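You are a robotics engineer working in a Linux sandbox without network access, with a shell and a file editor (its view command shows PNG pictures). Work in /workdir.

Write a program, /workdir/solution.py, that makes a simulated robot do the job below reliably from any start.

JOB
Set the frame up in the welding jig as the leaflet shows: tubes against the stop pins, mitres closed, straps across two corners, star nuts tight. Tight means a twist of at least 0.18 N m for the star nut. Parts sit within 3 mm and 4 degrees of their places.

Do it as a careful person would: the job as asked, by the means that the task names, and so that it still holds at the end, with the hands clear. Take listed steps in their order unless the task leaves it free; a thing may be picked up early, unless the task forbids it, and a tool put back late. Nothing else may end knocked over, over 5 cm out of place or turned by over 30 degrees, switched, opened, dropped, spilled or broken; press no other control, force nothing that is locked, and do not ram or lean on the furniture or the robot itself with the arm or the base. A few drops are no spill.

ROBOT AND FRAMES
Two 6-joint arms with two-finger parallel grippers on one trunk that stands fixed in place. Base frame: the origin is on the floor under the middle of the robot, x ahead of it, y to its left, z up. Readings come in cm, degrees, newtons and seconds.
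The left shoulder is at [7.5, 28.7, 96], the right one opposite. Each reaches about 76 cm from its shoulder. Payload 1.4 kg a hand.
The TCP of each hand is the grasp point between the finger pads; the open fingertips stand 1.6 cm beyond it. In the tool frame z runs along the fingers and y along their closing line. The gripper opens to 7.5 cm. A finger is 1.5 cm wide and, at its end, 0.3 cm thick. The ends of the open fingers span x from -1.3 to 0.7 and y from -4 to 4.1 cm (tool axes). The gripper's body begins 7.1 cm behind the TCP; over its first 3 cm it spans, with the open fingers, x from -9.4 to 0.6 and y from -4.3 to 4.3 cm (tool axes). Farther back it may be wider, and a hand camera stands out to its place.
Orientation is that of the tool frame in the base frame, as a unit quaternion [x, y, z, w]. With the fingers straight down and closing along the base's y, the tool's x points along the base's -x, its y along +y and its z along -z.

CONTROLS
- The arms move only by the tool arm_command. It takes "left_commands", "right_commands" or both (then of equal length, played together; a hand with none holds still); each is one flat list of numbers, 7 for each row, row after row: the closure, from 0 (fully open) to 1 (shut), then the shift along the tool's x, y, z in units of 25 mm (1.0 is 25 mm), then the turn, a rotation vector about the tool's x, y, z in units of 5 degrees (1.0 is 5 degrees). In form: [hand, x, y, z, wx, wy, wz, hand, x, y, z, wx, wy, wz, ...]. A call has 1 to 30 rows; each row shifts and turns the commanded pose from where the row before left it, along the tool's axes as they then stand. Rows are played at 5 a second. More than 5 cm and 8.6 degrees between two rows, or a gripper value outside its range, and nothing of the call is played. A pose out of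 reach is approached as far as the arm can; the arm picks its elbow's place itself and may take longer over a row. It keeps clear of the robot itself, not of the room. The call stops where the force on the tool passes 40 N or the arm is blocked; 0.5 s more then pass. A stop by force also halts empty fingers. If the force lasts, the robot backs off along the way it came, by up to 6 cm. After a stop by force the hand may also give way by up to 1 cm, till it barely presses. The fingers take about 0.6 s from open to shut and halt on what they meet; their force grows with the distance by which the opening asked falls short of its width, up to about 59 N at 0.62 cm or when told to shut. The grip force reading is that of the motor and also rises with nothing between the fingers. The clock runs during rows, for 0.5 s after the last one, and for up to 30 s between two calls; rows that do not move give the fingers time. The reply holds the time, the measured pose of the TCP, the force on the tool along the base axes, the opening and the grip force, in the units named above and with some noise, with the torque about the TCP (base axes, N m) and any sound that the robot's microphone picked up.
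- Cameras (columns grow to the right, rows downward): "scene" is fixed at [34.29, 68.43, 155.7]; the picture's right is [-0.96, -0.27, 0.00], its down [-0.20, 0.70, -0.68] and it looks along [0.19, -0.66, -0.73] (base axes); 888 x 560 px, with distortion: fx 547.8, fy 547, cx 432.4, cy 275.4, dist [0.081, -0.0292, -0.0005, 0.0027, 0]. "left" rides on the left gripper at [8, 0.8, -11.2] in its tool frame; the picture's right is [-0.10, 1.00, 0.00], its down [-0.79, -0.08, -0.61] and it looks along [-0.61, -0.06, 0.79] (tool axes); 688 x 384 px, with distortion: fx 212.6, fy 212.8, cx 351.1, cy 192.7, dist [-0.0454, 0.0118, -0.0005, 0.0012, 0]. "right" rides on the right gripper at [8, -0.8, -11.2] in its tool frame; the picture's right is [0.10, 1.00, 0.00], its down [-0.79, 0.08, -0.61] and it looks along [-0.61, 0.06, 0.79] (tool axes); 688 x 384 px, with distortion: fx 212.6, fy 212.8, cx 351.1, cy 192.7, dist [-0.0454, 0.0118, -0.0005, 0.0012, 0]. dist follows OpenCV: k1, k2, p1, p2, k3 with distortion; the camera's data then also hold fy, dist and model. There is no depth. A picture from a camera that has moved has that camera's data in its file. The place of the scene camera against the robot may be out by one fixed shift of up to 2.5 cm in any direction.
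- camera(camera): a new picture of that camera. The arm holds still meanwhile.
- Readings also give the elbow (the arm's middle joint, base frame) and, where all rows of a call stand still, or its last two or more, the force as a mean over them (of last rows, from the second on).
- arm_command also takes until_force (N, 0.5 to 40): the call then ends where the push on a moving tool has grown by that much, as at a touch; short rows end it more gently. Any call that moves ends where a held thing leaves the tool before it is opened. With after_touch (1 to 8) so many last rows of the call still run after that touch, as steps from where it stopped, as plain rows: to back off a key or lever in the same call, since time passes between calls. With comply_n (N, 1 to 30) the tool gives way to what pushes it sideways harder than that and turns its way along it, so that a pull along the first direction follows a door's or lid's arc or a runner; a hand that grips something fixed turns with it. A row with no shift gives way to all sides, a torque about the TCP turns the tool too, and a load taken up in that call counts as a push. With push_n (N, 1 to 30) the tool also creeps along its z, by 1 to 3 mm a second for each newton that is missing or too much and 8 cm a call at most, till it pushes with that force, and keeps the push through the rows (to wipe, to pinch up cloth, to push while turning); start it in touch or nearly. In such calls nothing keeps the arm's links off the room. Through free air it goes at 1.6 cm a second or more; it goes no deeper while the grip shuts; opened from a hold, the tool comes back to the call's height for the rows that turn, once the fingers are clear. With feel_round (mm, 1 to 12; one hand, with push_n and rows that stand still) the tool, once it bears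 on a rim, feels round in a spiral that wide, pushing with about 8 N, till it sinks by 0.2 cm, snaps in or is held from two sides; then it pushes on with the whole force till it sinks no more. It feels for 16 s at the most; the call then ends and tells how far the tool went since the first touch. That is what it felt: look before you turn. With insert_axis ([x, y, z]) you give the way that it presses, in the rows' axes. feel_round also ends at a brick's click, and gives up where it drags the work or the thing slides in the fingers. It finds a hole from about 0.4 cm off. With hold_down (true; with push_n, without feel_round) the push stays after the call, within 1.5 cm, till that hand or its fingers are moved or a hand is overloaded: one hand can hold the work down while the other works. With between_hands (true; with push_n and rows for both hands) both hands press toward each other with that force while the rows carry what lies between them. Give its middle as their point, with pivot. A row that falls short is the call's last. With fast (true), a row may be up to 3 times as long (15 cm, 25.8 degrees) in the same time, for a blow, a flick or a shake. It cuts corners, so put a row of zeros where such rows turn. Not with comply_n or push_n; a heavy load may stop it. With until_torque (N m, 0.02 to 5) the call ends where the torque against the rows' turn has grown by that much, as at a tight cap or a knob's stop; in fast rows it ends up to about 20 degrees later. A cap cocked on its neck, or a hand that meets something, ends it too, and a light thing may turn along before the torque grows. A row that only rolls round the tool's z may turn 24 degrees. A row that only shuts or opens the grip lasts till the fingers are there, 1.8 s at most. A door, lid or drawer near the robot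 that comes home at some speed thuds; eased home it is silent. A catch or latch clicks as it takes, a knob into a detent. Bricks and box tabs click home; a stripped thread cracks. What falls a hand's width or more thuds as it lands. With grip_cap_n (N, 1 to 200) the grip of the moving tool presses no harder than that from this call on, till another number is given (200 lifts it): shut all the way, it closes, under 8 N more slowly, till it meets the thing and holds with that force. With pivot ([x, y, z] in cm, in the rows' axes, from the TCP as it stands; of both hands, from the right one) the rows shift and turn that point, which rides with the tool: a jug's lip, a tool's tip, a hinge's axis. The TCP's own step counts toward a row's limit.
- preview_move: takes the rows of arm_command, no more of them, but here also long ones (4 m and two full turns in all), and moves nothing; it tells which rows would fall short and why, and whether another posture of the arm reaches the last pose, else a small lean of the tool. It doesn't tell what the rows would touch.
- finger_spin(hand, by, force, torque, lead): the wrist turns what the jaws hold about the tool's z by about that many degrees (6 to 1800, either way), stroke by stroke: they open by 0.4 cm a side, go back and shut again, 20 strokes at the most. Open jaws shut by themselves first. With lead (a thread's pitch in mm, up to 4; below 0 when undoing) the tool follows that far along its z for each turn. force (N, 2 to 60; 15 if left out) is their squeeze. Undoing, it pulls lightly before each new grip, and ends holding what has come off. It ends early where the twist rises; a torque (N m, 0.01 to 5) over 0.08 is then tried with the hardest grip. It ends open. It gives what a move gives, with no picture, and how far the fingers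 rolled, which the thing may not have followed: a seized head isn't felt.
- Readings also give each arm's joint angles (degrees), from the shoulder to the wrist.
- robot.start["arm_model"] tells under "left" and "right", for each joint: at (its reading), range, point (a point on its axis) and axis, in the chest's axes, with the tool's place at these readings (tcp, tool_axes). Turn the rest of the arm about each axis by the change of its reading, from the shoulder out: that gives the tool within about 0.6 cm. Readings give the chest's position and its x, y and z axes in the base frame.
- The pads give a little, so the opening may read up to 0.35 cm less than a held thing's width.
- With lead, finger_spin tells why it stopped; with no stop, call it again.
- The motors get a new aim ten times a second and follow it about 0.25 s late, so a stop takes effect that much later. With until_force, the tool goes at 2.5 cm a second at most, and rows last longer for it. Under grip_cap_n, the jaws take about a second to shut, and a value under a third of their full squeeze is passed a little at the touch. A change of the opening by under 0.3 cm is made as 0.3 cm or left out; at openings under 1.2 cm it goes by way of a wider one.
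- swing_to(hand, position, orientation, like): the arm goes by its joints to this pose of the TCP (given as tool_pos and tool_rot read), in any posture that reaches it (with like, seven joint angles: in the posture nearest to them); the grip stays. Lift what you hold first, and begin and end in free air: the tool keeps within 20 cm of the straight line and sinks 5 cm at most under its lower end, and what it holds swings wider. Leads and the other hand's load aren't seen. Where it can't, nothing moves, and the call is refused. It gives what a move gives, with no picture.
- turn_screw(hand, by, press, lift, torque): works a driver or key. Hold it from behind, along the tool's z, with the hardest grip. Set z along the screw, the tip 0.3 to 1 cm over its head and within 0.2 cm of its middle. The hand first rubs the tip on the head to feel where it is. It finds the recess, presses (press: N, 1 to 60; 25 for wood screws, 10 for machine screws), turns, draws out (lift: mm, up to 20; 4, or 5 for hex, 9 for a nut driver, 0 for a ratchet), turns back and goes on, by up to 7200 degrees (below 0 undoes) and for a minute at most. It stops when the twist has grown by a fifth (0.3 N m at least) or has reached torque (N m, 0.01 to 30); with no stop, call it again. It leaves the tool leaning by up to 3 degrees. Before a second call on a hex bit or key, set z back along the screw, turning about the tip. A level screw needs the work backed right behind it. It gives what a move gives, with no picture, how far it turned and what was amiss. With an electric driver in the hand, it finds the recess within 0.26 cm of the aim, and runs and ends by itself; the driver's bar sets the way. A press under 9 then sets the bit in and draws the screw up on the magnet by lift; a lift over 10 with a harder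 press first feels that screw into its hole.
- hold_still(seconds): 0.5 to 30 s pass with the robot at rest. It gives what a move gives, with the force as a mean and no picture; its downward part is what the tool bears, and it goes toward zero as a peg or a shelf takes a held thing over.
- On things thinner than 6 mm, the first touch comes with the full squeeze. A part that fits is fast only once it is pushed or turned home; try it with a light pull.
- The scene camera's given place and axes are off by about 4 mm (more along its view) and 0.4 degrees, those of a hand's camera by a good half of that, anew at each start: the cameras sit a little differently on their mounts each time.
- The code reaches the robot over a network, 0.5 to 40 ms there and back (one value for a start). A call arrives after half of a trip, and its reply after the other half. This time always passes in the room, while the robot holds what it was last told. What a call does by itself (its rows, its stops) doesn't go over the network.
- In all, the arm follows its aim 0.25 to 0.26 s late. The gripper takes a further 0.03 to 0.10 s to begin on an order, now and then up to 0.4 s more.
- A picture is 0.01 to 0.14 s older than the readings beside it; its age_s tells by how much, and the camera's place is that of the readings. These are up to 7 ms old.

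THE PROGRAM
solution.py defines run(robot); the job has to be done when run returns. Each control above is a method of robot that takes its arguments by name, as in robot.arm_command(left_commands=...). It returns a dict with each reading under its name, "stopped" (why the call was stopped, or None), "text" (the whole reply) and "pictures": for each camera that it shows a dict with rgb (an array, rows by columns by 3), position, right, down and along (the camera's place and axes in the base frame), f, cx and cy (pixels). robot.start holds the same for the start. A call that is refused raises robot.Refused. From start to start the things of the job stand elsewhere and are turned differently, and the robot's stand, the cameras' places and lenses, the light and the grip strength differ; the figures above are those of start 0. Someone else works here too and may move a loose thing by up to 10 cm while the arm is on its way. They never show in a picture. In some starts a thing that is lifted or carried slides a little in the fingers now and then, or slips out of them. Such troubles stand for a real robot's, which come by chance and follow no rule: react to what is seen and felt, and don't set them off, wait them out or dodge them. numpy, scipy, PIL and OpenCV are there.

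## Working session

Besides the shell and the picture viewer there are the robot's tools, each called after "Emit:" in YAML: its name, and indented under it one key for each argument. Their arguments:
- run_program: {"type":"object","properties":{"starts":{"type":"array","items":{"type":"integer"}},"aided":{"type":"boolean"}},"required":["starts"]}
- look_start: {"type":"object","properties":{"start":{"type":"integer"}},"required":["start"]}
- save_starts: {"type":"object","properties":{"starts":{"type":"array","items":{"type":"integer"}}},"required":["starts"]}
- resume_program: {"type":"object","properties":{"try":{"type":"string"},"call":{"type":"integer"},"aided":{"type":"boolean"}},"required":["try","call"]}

Start 0 reads:
clock: 0.0
left_tool_pos: [26.02, 8.03, 101.15]
left_tool_rot: [0.002, 1.0, -0.006, -0.001]
left_contact_force: [0.2, -0.2, -0.2]
left_ft_torque: [-0.03, -0.01, -0.02]
left_opening: 7.5
left_gripper_force: 0.2
left_joint angles: [41.7, 12.4, 0.0, 83.6, 83.6, 89.4, 41.5]
left_elbow: [11.67, 24.91, 121.8]
right_tool_pos: [24.07, -48.87, 101.16]
right_tool_rot: [0.002, 1.0, -0.005, 0.002]
right_contact_force: [-0.3, 0.2, -0.2]
right_ft_torque: [0.0, -0.05, 0.02]
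right_opening: 7.5
right_gripper_force: 0.0
right_joint angles: [-39.9, 4.5, 0.0, 92.7, 82.3, 90.4, -39.6]
right_elbow: [9.1, -32.62, 122.31]
chest position: [-0.03, -0.01, 96.01]
chest axes: [[1.0, 0.0, 0.0], [0.0, 1.0, 0.0], [0.0, 0.0, 1.0]]
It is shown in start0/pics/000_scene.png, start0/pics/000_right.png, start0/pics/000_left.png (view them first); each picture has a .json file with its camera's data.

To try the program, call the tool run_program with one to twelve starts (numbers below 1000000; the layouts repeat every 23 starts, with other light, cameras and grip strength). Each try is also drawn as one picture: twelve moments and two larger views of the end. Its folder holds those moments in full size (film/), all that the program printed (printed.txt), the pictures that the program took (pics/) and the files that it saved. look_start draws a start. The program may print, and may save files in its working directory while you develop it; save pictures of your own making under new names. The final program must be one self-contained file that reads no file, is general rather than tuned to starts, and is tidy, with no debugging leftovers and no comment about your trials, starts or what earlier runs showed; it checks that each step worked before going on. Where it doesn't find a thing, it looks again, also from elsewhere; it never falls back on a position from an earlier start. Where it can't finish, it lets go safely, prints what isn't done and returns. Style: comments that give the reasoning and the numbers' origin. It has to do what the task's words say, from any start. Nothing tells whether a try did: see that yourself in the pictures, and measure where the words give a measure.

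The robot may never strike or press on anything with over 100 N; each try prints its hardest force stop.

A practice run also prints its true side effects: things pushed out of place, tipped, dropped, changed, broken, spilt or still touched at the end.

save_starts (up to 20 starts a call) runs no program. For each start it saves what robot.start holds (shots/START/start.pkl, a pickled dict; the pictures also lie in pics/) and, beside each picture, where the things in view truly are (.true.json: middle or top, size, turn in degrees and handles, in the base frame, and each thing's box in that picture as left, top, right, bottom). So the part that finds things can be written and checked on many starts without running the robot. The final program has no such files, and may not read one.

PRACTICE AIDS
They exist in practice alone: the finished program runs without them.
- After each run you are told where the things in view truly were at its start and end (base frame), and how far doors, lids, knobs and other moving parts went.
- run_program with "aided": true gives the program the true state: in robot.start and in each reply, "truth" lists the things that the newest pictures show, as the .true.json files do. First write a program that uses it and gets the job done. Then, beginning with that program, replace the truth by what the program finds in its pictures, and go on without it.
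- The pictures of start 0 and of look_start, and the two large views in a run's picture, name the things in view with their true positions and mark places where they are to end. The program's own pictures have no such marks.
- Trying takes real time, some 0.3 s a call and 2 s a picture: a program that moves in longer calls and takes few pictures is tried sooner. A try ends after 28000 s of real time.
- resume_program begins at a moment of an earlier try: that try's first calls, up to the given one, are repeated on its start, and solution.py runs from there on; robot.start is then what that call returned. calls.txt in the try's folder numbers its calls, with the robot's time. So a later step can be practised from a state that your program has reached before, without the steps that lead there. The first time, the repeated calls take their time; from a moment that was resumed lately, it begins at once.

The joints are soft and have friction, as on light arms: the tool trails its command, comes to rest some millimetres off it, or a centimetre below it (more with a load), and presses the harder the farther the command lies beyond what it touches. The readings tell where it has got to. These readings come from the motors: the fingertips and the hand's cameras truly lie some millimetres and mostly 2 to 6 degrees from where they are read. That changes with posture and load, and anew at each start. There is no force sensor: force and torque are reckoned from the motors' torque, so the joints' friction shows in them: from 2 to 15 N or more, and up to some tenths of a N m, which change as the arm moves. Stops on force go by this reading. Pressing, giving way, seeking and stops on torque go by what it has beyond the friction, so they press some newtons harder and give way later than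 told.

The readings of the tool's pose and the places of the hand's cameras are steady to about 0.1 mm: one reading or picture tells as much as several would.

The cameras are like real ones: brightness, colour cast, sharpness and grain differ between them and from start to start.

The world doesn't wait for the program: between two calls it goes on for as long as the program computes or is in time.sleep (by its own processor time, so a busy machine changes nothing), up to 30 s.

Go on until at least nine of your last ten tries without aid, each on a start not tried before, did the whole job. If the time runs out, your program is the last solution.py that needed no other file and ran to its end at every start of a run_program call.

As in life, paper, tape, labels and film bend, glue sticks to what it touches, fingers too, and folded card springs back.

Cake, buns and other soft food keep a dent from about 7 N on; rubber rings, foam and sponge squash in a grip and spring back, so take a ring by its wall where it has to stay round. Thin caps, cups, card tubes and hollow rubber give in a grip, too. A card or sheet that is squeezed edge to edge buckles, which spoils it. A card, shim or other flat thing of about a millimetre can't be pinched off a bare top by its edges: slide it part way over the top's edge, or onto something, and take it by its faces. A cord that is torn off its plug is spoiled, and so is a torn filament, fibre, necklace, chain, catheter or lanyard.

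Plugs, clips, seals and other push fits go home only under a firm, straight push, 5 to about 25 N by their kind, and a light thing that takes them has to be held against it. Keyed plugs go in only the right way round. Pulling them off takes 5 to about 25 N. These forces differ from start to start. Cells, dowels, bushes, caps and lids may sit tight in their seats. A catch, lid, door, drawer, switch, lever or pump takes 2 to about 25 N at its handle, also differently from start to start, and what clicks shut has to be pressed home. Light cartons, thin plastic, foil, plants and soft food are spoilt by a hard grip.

```bash
cd /workdir; ls -laR . | head -50; cat start0/pics/*.json; nproc; free -g; python3 -c "import cv2, scipy, numpy; print(cv2.__version__, scipy.__version__, numpy.__version__)"
```

```text
.:
total 16
drwxr-xr-x  4 agent agent 4096 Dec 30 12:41 .
drwxr-xr-x 22 root  root  4096 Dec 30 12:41 ..
drwxr-xr-x  2 agent agent 4096 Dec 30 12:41 pics
drwxr-xr-x  3 agent agent 4096 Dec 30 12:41 start0

./pics:
total 8
drwxr-xr-x 2 agent agent 4096 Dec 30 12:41 .
drwxr-xr-x 4 agent agent 4096 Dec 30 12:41 ..

./start0:
total 12
drwxr-xr-x 3 agent agent 4096 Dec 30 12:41 .
drwxr-xr-x 4 agent agent 4096 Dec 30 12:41 ..
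drwxr-xr-x 2 agent agent 4096 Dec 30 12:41 pics

./start0/pics:
total 1580
drwxr-xr-x 2 agent agent   4096 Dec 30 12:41 .
drwxr-xr-x 3 agent agent   4096 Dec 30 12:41 ..
-rw-r--r-- 1 agent agent    271 Jan  1  1970 000_left.json
-rw-r--r-- 1 agent agent 405449 Jan  1  1970 000_left.png
-rw-r--r-- 1 agent agent    277 Jan  1  1970 000_right.json
-rw-r--r-- 1 agent agent 351558 Jan  1  1970 000_right.png
-rw-r--r-- 1 agent agent    274 Jan  1  1970 000_scene.json
-rw-r--r-- 1 agent agent 838258 Jan  1  1970 000_scene.png
{"position": [18.08, 9.03, 112.31], "right": [0.1, 0.9949, -0.0116], "down": [0.7869, -0.0719, 0.613], "along": [0.609, -0.0704, -0.7901], "f": 212.6, "cx": 351.1, "cy": 192.7, "fy": 212.8, "dist": [-0.0454, 0.0118, -0.0005, 0.0012, 0], "model": "radial", "age_s": 0.083}{"position": [16.06, -49.52, 112.33], "right": [-0.0946, 0.9955, -0.0106], "down": [0.7842, 0.0811, 0.6152], "along": [0.6133, 0.0499, -0.7882], "f": 212.6, "cx": 351.1, "cy": 192.7, "fy": 212.8, "dist": [-0.0454, 0.0118, -0.0005, 0.0012, 0], "model": "radial", "age_s": 0.093}{"position": [34.29, 68.43, 155.7], "right": [-0.9618, -0.2737, 0.0], "down": [-0.1995, 0.7011, -0.6846], "along": [0.1874, -0.6585, -0.7289], "f": 547.8, "cx": 432.4, "cy": 275.4, "fy": 547.0, "dist": [0.081, -0.0292, -0.0005, 0.0027, 0], "model": "radial", "age_s": 0.076}2
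               total        used        free      shared  buff/cache   available
Mem:               3           0           3           0           0           3
Swap:              0           0           0
4.12.0 1.16.1 2.3.5
```

View /workdir/start0/pics/000_scene.png

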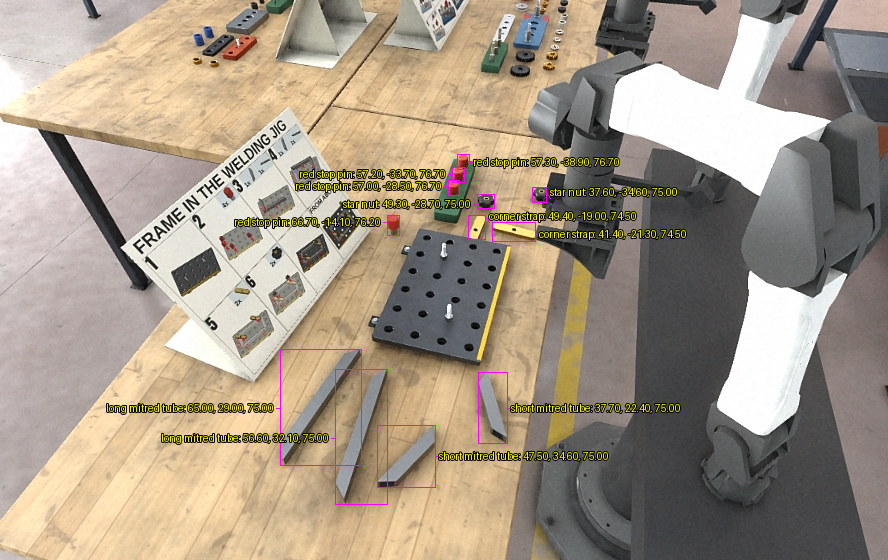

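View /workdir/start0/pics/000_right.png

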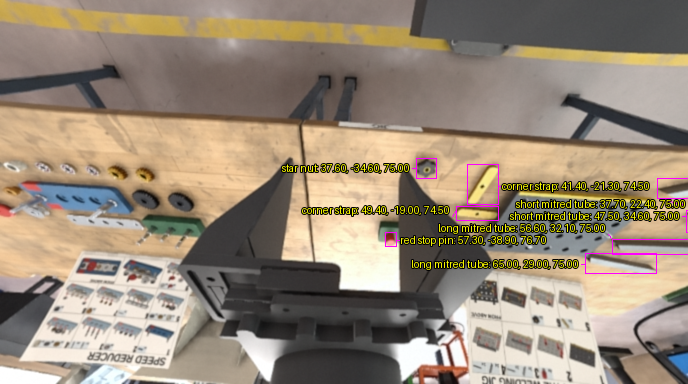

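View /workdir/start0/pics/000_left.png

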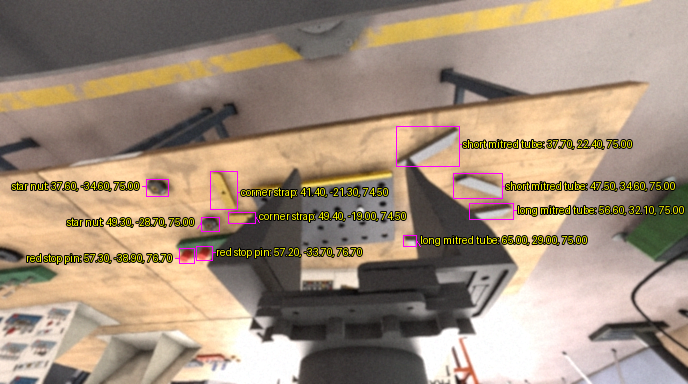

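Emit:
save_starts:
  starts: [0,1,2,3,4,5,6,7,8,9,10,11,12,13,14,15,16,17,18,19]

```text
shots/0: start.pkl, pics/000_scene.true.json, pics/000_right.true.json, pics/000_left.true.json
shots/1: start.pkl, pics/000_scene.true.json, pics/000_right.true.json, pics/000_left.true.json
shots/2: start.pkl, pics/000_scene.true.json, pics/000_right.true.json, pics/000_left.true.json
shots/3: start.pkl, pics/000_scene.true.json, pics/000_right.true.json, pics/000_left.true.json
shots/4: start.pkl, pics/000_scene.true.json, pics/000_right.true.json, pics/000_left.true.json
shots/5: start.pkl, pics/000_scene.true.json, pics/000_right.true.json, pics/000_left.true.json
shots/6: start.pkl, pics/000_scene.true.json, pics/000_right.true.json, pics/000_left.true.json
shots/7: start.pkl, pics/000_scene.true.json, pics/000_right.true.json, pics/000_left.true.json
shots/8: start.pkl, pics/000_scene.true.json, pics/000_right.true.json, pics/000_left.true.json
shots/9: start.pkl, pics/000_scene.true.json, pics/000_right.true.json, pics/000_left.true.json
shots/10: start.pkl, pics/000_scene.true.json, pics/000_right.true.json, pics/000_left.true.json
shots/11: start.pkl, pics/000_scene.true.json, pics/000_right.true.json, pics/000_left.true.json
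shots/12: start.pkl, pics/000_scene.true.json, pics/000_right.true.json, pics/000_left.true.json
shots/13: start.pkl, pics/000_scene.true.json, pics/000_right.true.json, pics/000_left.true.json
shots/14: start.pkl, pics/000_scene.true.json, pics/000_right.true.json, pics/000_left.true.json
shots/15: start.pkl, pics/000_scene.true.json, pics/000_right.true.json, pics/000_left.true.json
shots/16: start.pkl, pics/000_scene.true.json, pics/000_right.true.json, pics/000_left.true.json
shots/17: start.pkl, pics/000_scene.true.json, pics/000_right.true.json, pics/000_left.true.json
shots/18: start.pkl, pics/000_scene.true.json, pics/000_right.true.json, pics/000_left.true.json
shots/19: start.pkl, pics/000_scene.true.json, pics/000_right.true.json, pics/000_left.true.json
```

```bash
cd /workdir; ls shots shots/0 shots/0/pics; cat shots/0/pics/*scene*.true.json
```

```text
shots:
0
1
10
11
12
13
14
15
16
17
18
19
2
3
4
5
6
7
8
9

shots/0:
pics
start.pkl

shots/0/pics:
000_left.json
000_left.png
000_left.true.json
000_right.json
000_right.png
000_right.true.json
000_scene.json
000_scene.png
000_scene.true.json
{"time_s": 0.0, "things": [{"name": "red stop pin", "centre": [66.7, -14.1, 76.2], "size": [2.5, 2.5, 4.4], "yaw": -127.0, "tilt": 0, "foot_top_z": [74.0, 78.5], "box": [387, 215, 399, 235]}, {"name": "red stop pin", "centre": [57.0, -28.5, 76.7], "size": [2.5, 2.5, 4.4], "yaw": -88.0, "tilt": 0, "foot_top_z": [74.5, 79.0], "box": [448, 180, 459, 195]}, {"name": "red stop pin", "centre": [57.2, -33.7, 76.7], "size": [2.5, 2.5, 4.4], "yaw": -88.0, "tilt": 0, "foot_top_z": [74.5, 79.0], "box": [452, 167, 464, 182]}, {"name": "red stop pin", "centre": [57.3, -38.9, 76.7], "size": [2.5, 2.5, 4.4], "yaw": -88.0, "tilt": 0, "foot_top_z": [74.5, 79.0], "box": [457, 154, 469, 169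]}, {"name": "long mitred tube", "centre": [65.0, 29.0, 75.0], "size": [22.3, 2.0, 2.0], "yaw": -100.0, "tilt": 0, "foot_top_z": [74.0, 76.0], "box": [280, 349, 361, 465]}, {"name": "long mitred tube", "centre": [56.6, 32.1, 75.0], "size": [22.3, 2.0, 2.0], "yaw": -87.0, "tilt": 0, "foot_top_z": [74.0, 76.0], "box": [335, 369, 387, 504]}, {"name": "short mitred tube", "centre": [47.5, 34.6, 75.0], "size": [12.3, 2.0, 2.0], "yaw": 63.0, "tilt": 0, "foot_top_z": [74.0, 76.0], "box": [377, 425, 435, 487]}, {"name": "short mitred tube", "centre": [37.7, 22.4, 75.0], "size": [12.3, 2.0, 2.0], "yaw": -64.0, "tilt": 0, "foot_top_z": [74.0, 76.0], "box": [478, 372, 507, 443]}, {"name": "corner strap", "centre": [41.4, -21.3, 74.5], "size": [9.8, 2.2, 1.0], "yaw": 174.0, "tilt": 0, "foot_top_z": [74.0, 75.0], "box": [492, 222, 535, 241]}, {"name": "corner strap", "centre": [49.4, -19.0, 74.5], "size": [9.8, 2.2, 1.0], "yaw": -93.0, "tilt": 0, "foot_top_z": [74.0, 75.0], "box": [468, 215, 485, 239]}, {"name": "star nut", "centre": [37.6, -34.6, 75.0], "size": [3.8, 3.8, 2.1], "yaw": 10.0, "tilt": 0, "foot_top_z": [74.0, 76.1], "box": [532, 187, 546, 202]}, {"name": "star nut", "centre": [49.3, -28.7, 75.0], "size": [3.8, 3.8, 2.1], "yaw": 119.0, "tilt": 0, "foot_top_z": [74.0, 76.1], "box": [477, 194, 494, 208]}]}
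```

Emit:
save_starts:
  starts: [20,21,22,23,24,25,26,27,28,29,30,31,32,33,34,35,36,37,38,39]

```text
shots/20: start.pkl, pics/000_scene.true.json, pics/000_right.true.json, pics/000_left.true.json
shots/21: start.pkl, pics/000_scene.true.json, pics/000_right.true.json, pics/000_left.true.json
shots/22: start.pkl, pics/000_scene.true.json, pics/000_right.true.json, pics/000_left.true.json
shots/23: start.pkl, pics/000_scene.true.json, pics/000_right.true.json, pics/000_left.true.json
shots/24: start.pkl, pics/000_scene.true.json, pics/000_right.true.json, pics/000_left.true.json
shots/25: start.pkl, pics/000_scene.true.json, pics/000_right.true.json, pics/000_left.true.json
shots/26: start.pkl, pics/000_scene.true.json, pics/000_right.true.json, pics/000_left.true.json
shots/27: start.pkl, pics/000_scene.true.json, pics/000_right.true.json, pics/000_left.true.json
shots/28: start.pkl, pics/000_scene.true.json, pics/000_right.true.json, pics/000_left.true.json
shots/29: start.pkl, pics/000_scene.true.json, pics/000_right.true.json, pics/000_left.true.json
shots/30: start.pkl, pics/000_scene.true.json, pics/000_right.true.json, pics/000_left.true.json
shots/31: start.pkl, pics/000_scene.true.json, pics/000_right.true.json, pics/000_left.true.json
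shots/32: start.pkl, pics/000_scene.true.json, pics/000_right.true.json, pics/000_left.true.json
shots/33: start.pkl, pics/000_scene.true.json, pics/000_right.true.json, pics/000_left.true.json
shots/34: start.pkl, pics/000_scene.true.json, pics/000_right.true.json, pics/000_left.true.json
shots/35: start.pkl, pics/000_scene.true.json, pics/000_right.true.json, pics/000_left.true.json
shots/36: start.pkl, pics/000_scene.true.json, pics/000_right.true.json, pics/000_left.true.json
shots/37: start.pkl, pics/000_scene.true.json, pics/000_right.true.json, pics/000_left.true.json
shots/38: start.pkl, pics/000_scene.true.json, pics/000_right.true.json, pics/000_left.true.json
shots/39: start.pkl, pics/000_scene.true.json, pics/000_right.true.json, pics/000_left.true.json
```

```bash
cd /workdir; python3 -c "
import pickle,numpy as np
s=pickle.load(open('shots/0/start.pkl','rb'))
for k,v in s.items():
    if k=='pictures':
        for c,p in v.items(): print(c,{a:(b if a!='rgb' else b.shape) for a,b in p.items()})
    else: print(k,repr(v))
"; python3 -c "
import cv2
im=cv2.imread('/workdir/shots/0/pics/000_scene.png')
c=im[90:400,100:400]
cv2.imwrite('/tmp/a.png',cv2.resize(c,None,fx=4,fy=4,interpolation=cv2.INTER_CUBIC))
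"
```

```text
stopped None
text 'clock: 0.0\nleft_tool_pos: [26.02, 8.03, 101.15]\nleft_tool_rot: [0.002, 1.0, -0.006, -0.001]\nleft_contact_force: [0.2, -0.2, -0.2]\nleft_ft_torque: [-0.03, -0.01, -0.02]\nleft_opening: 7.5\nleft_gripper_force: 0.2\nleft_joint angles: [41.7, 12.4, 0.0, 83.6, 83.6, 89.4, 41.5]\nleft_elbow: [11.67, 24.91, 121.8]\nright_tool_pos: [24.07, -48.87, 101.16]\nright_tool_rot: [0.002, 1.0, -0.005, 0.002]\nright_contact_force: [-0.3, 0.2, -0.2]\nright_ft_torque: [0.0, -0.05, 0.02]\nright_opening: 7.5\nright_gripper_force: 0.0\nright_joint angles: [-39.9, 4.5, 0.0, 92.7, 82.3, 90.4, -39.6]\nright_elbow: [9.1, -32.62, 122.31]\nchest position: [-0.03, -0.01, 96.01]\nchest axes: [[1.0, 0.0, 0.0], [0.0, 1.0, 0.0], [0.0, 0.0, 1.0]]'
clock 0.0
left_tool_pos [26.02, 8.03, 101.15]
left_tool_rot [0.002, 1.0, -0.006, -0.001]
left_contact_force [0.2, -0.2, -0.2]
left_ft_torque [-0.03, -0.01, -0.02]
left_opening 7.5
left_gripper_force 0.2
left_joint angles [41.7, 12.4, 0.0, 83.6, 83.6, 89.4, 41.5]
left_elbow [11.67, 24.91, 121.8]
right_tool_pos [24.07, -48.87, 101.16]
right_tool_rot [0.002, 1.0, -0.005, 0.002]
right_contact_force [-0.3, 0.2, -0.2]
right_ft_torque [0.0, -0.05, 0.02]
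right_opening 7.5
right_gripper_force 0.0
right_joint angles [-39.9, 4.5, 0.0, 92.7, 82.3, 90.4, -39.6]
right_elbow [9.1, -32.62, 122.31]
chest position [-0.03, -0.01, 96.01]
chest axes [[1.0, 0.0, 0.0], [0.0, 1.0, 0.0], [0.0, 0.0, 1.0]]
scene {'position': array([ 34.29,  68.43, 155.7 ]), 'right': array([-0.9618, -0.2737,  0.    ]), 'down': array([-0.1995,  0.7011, -0.6846]), 'along': array([ 0.1874, -0.6585, -0.7289]), 'f': 547.8, 'cx': 432.4, 'cy': 275.4, 'fy': 547.0, 'dist': array([ 0.081 , -0.0292, -0.0005,  0.0027,  0.    ]), 'model': 'radial', 'age_s': 0.076, 'rgb': (560, 888, 3)}
right {'position': array([ 16.06, -49.52, 112.33]), 'right': array([-0.0946,  0.9955, -0.0106]), 'down': array([0.7842, 0.0811, 0.6152]), 'along': array([ 0.6133,  0.0499, -0.7882]), 'f': 212.6, 'cx': 351.1, 'cy': 192.7, 'fy': 212.8, 'dist': array([-0.0454,  0.0118, -0.0005,  0.0012,  0.    ]), 'model': 'radial', 'age_s': 0.093, 'rgb': (384, 688, 3)}
left {'position': array([ 18.08,   9.03, 112.31]), 'right': array([ 0.1   ,  0.9949, -0.0116]), 'down': array([ 0.7869, -0.0719,  0.613 ]), 'along': array([ 0.609 , -0.0704, -0.7901]), 'f': 212.6, 'cx': 351.1, 'cy': 192.7, 'fy': 212.8, 'dist': array([-0.0454,  0.0118, -0.0005,  0.0012,  0.    ]), 'model': 'radial', 'age_s': 0.083, 'rgb': (384, 688, 3)}
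arm_model {'left': {'at': [41.7, 12.41, 0.0, 83.63, 83.55, 89.42, 41.49], 'range': [[-148.0, 173.0], [-88.0, 118.0], [0.0, 0.0], [2.0, 175.0], [-88.0, 88.0], [2.0, 178.0], [-118.0, 118.0]], 'point': [[6.0, 30.0, -4.09], [7.49, 28.67, 0.0], [7.49, 28.67, 0.0], [11.73, 24.89, 25.78], [30.39, 8.27, 29.18], [33.38, 5.61, 21.8], [30.43, 8.19, 18.25]], 'axis': [[0.0, 0.0, -1.0], [0.6652, 0.7466, 0.0], [0.0, 0.0, 0.0], [0.6652, 0.7466, 0.0], [0.6652, 0.7466, 0.0], [0.7466, -0.6652, 0.0073], [0.0014, 0.0124, 0.9999]], 'slides': [False, False, False, False, False, False, False], 'tcp': [26.01, 8.04, 5.15], 'tool_axes': [[-1.0, 0.0037, 0.0013], [0.0037, 0.9999, -0.0124], [-0.0014, -0.0124, -0.9999]]}, 'right': {'at': [-39.88, 4.47, 0.0, 92.67, 82.29, 90.35, -39.64], 'range': [[-148.0, 173.0], [-88.0, 118.0], [0.0, 0.0], [2.0, 175.0], [-88.0, 88.0], [2.0, 178.0], [-118.0, 118.0]], 'point': [[6.0, -30.0, -4.09], [7.54, -31.28, 0.0], [7.54, -31.28, 0.0], [9.12, -32.6, 26.32], [28.34, -48.67, 29.23], [31.43, -51.25, 21.87], [28.41, -48.75, 18.3]], 'axis': [[0.0, 0.0, 1.0], [0.6412, 0.7674, 0.0], [0.0, 0.0, 0.0], [0.6412, 0.7674, 0.0], [0.6412, 0.7674, 0.0], [-0.7674, 0.6411, -0.0099], [0.0036, -0.0111, -0.9999]], 'slides': [False, False, False, False, False, False, False], 'tcp': [24.06, -48.88, 5.18], 'tool_axes': [[-1.0, 0.0041, -0.0037], [0.0042, 0.9999, -0.0111], [0.0036, -0.0111, -0.9999]]}}
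```

View /tmp/a.png

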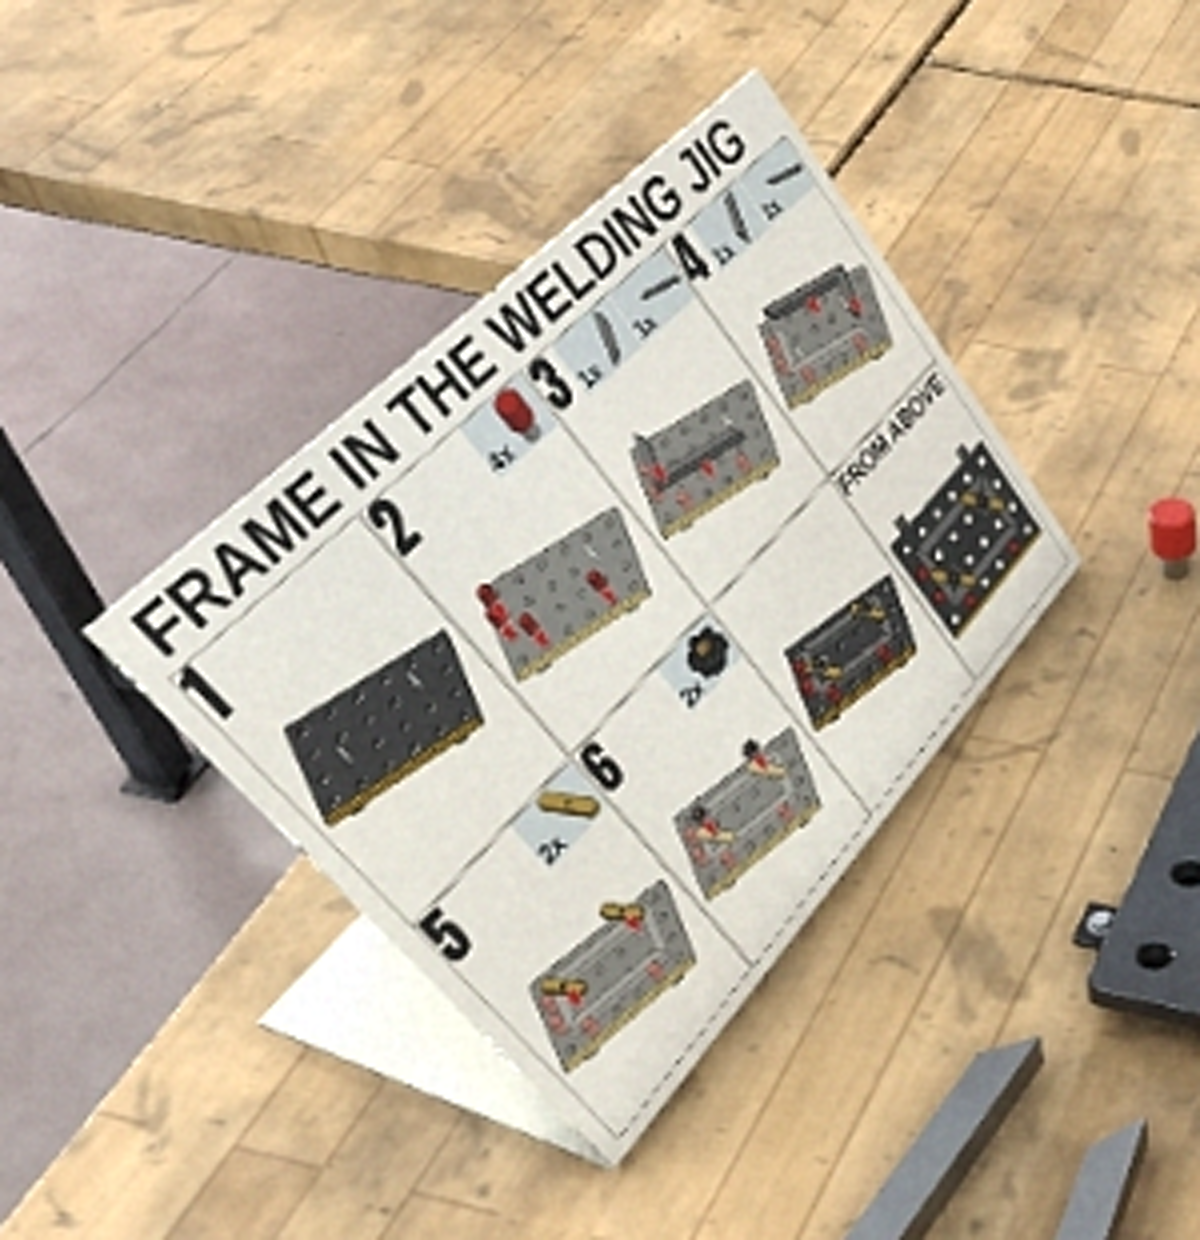

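```bash
cd /workdir; python3 -c "
import cv2,numpy as np
for k in range(4):
    ims=[]
    for i in range(6*k,6*k+6):
        im=cv2.imread(f'/workdir/shots/{i}/pics/000_scene.png')
        print(i,im.shape)
        im=cv2.resize(im,(888,560))
        cv2.putText(im,str(i),(10,30),0,1,(0,0,255),2)
        ims.append(im)
    cv2.imwrite(f'/tmp/m{k}.png',np.vstack([np.hstack(ims[j:j+2]) for j in (0,2,4)]))
"
```

```text
0 (560, 888, 3)
1 (560, 888, 3)
2 (560, 888, 3)
3 (560, 888, 3)
4 (560, 888, 3)
5 (560, 888, 3)
6 (560, 888, 3)
7 (560, 888, 3)
8 (560, 888, 3)
9 (560, 888, 3)
10 (560, 888, 3)
11 (560, 888, 3)
12 (560, 888, 3)
13 (560, 888, 3)
14 (560, 888, 3)
15 (560, 888, 3)
16 (560, 888, 3)
17 (560, 888, 3)
18 (560, 888, 3)
19 (560, 888, 3)
20 (560, 888, 3)
21 (560, 888, 3)
22 (560, 888, 3)
23 (560, 888, 3)
```

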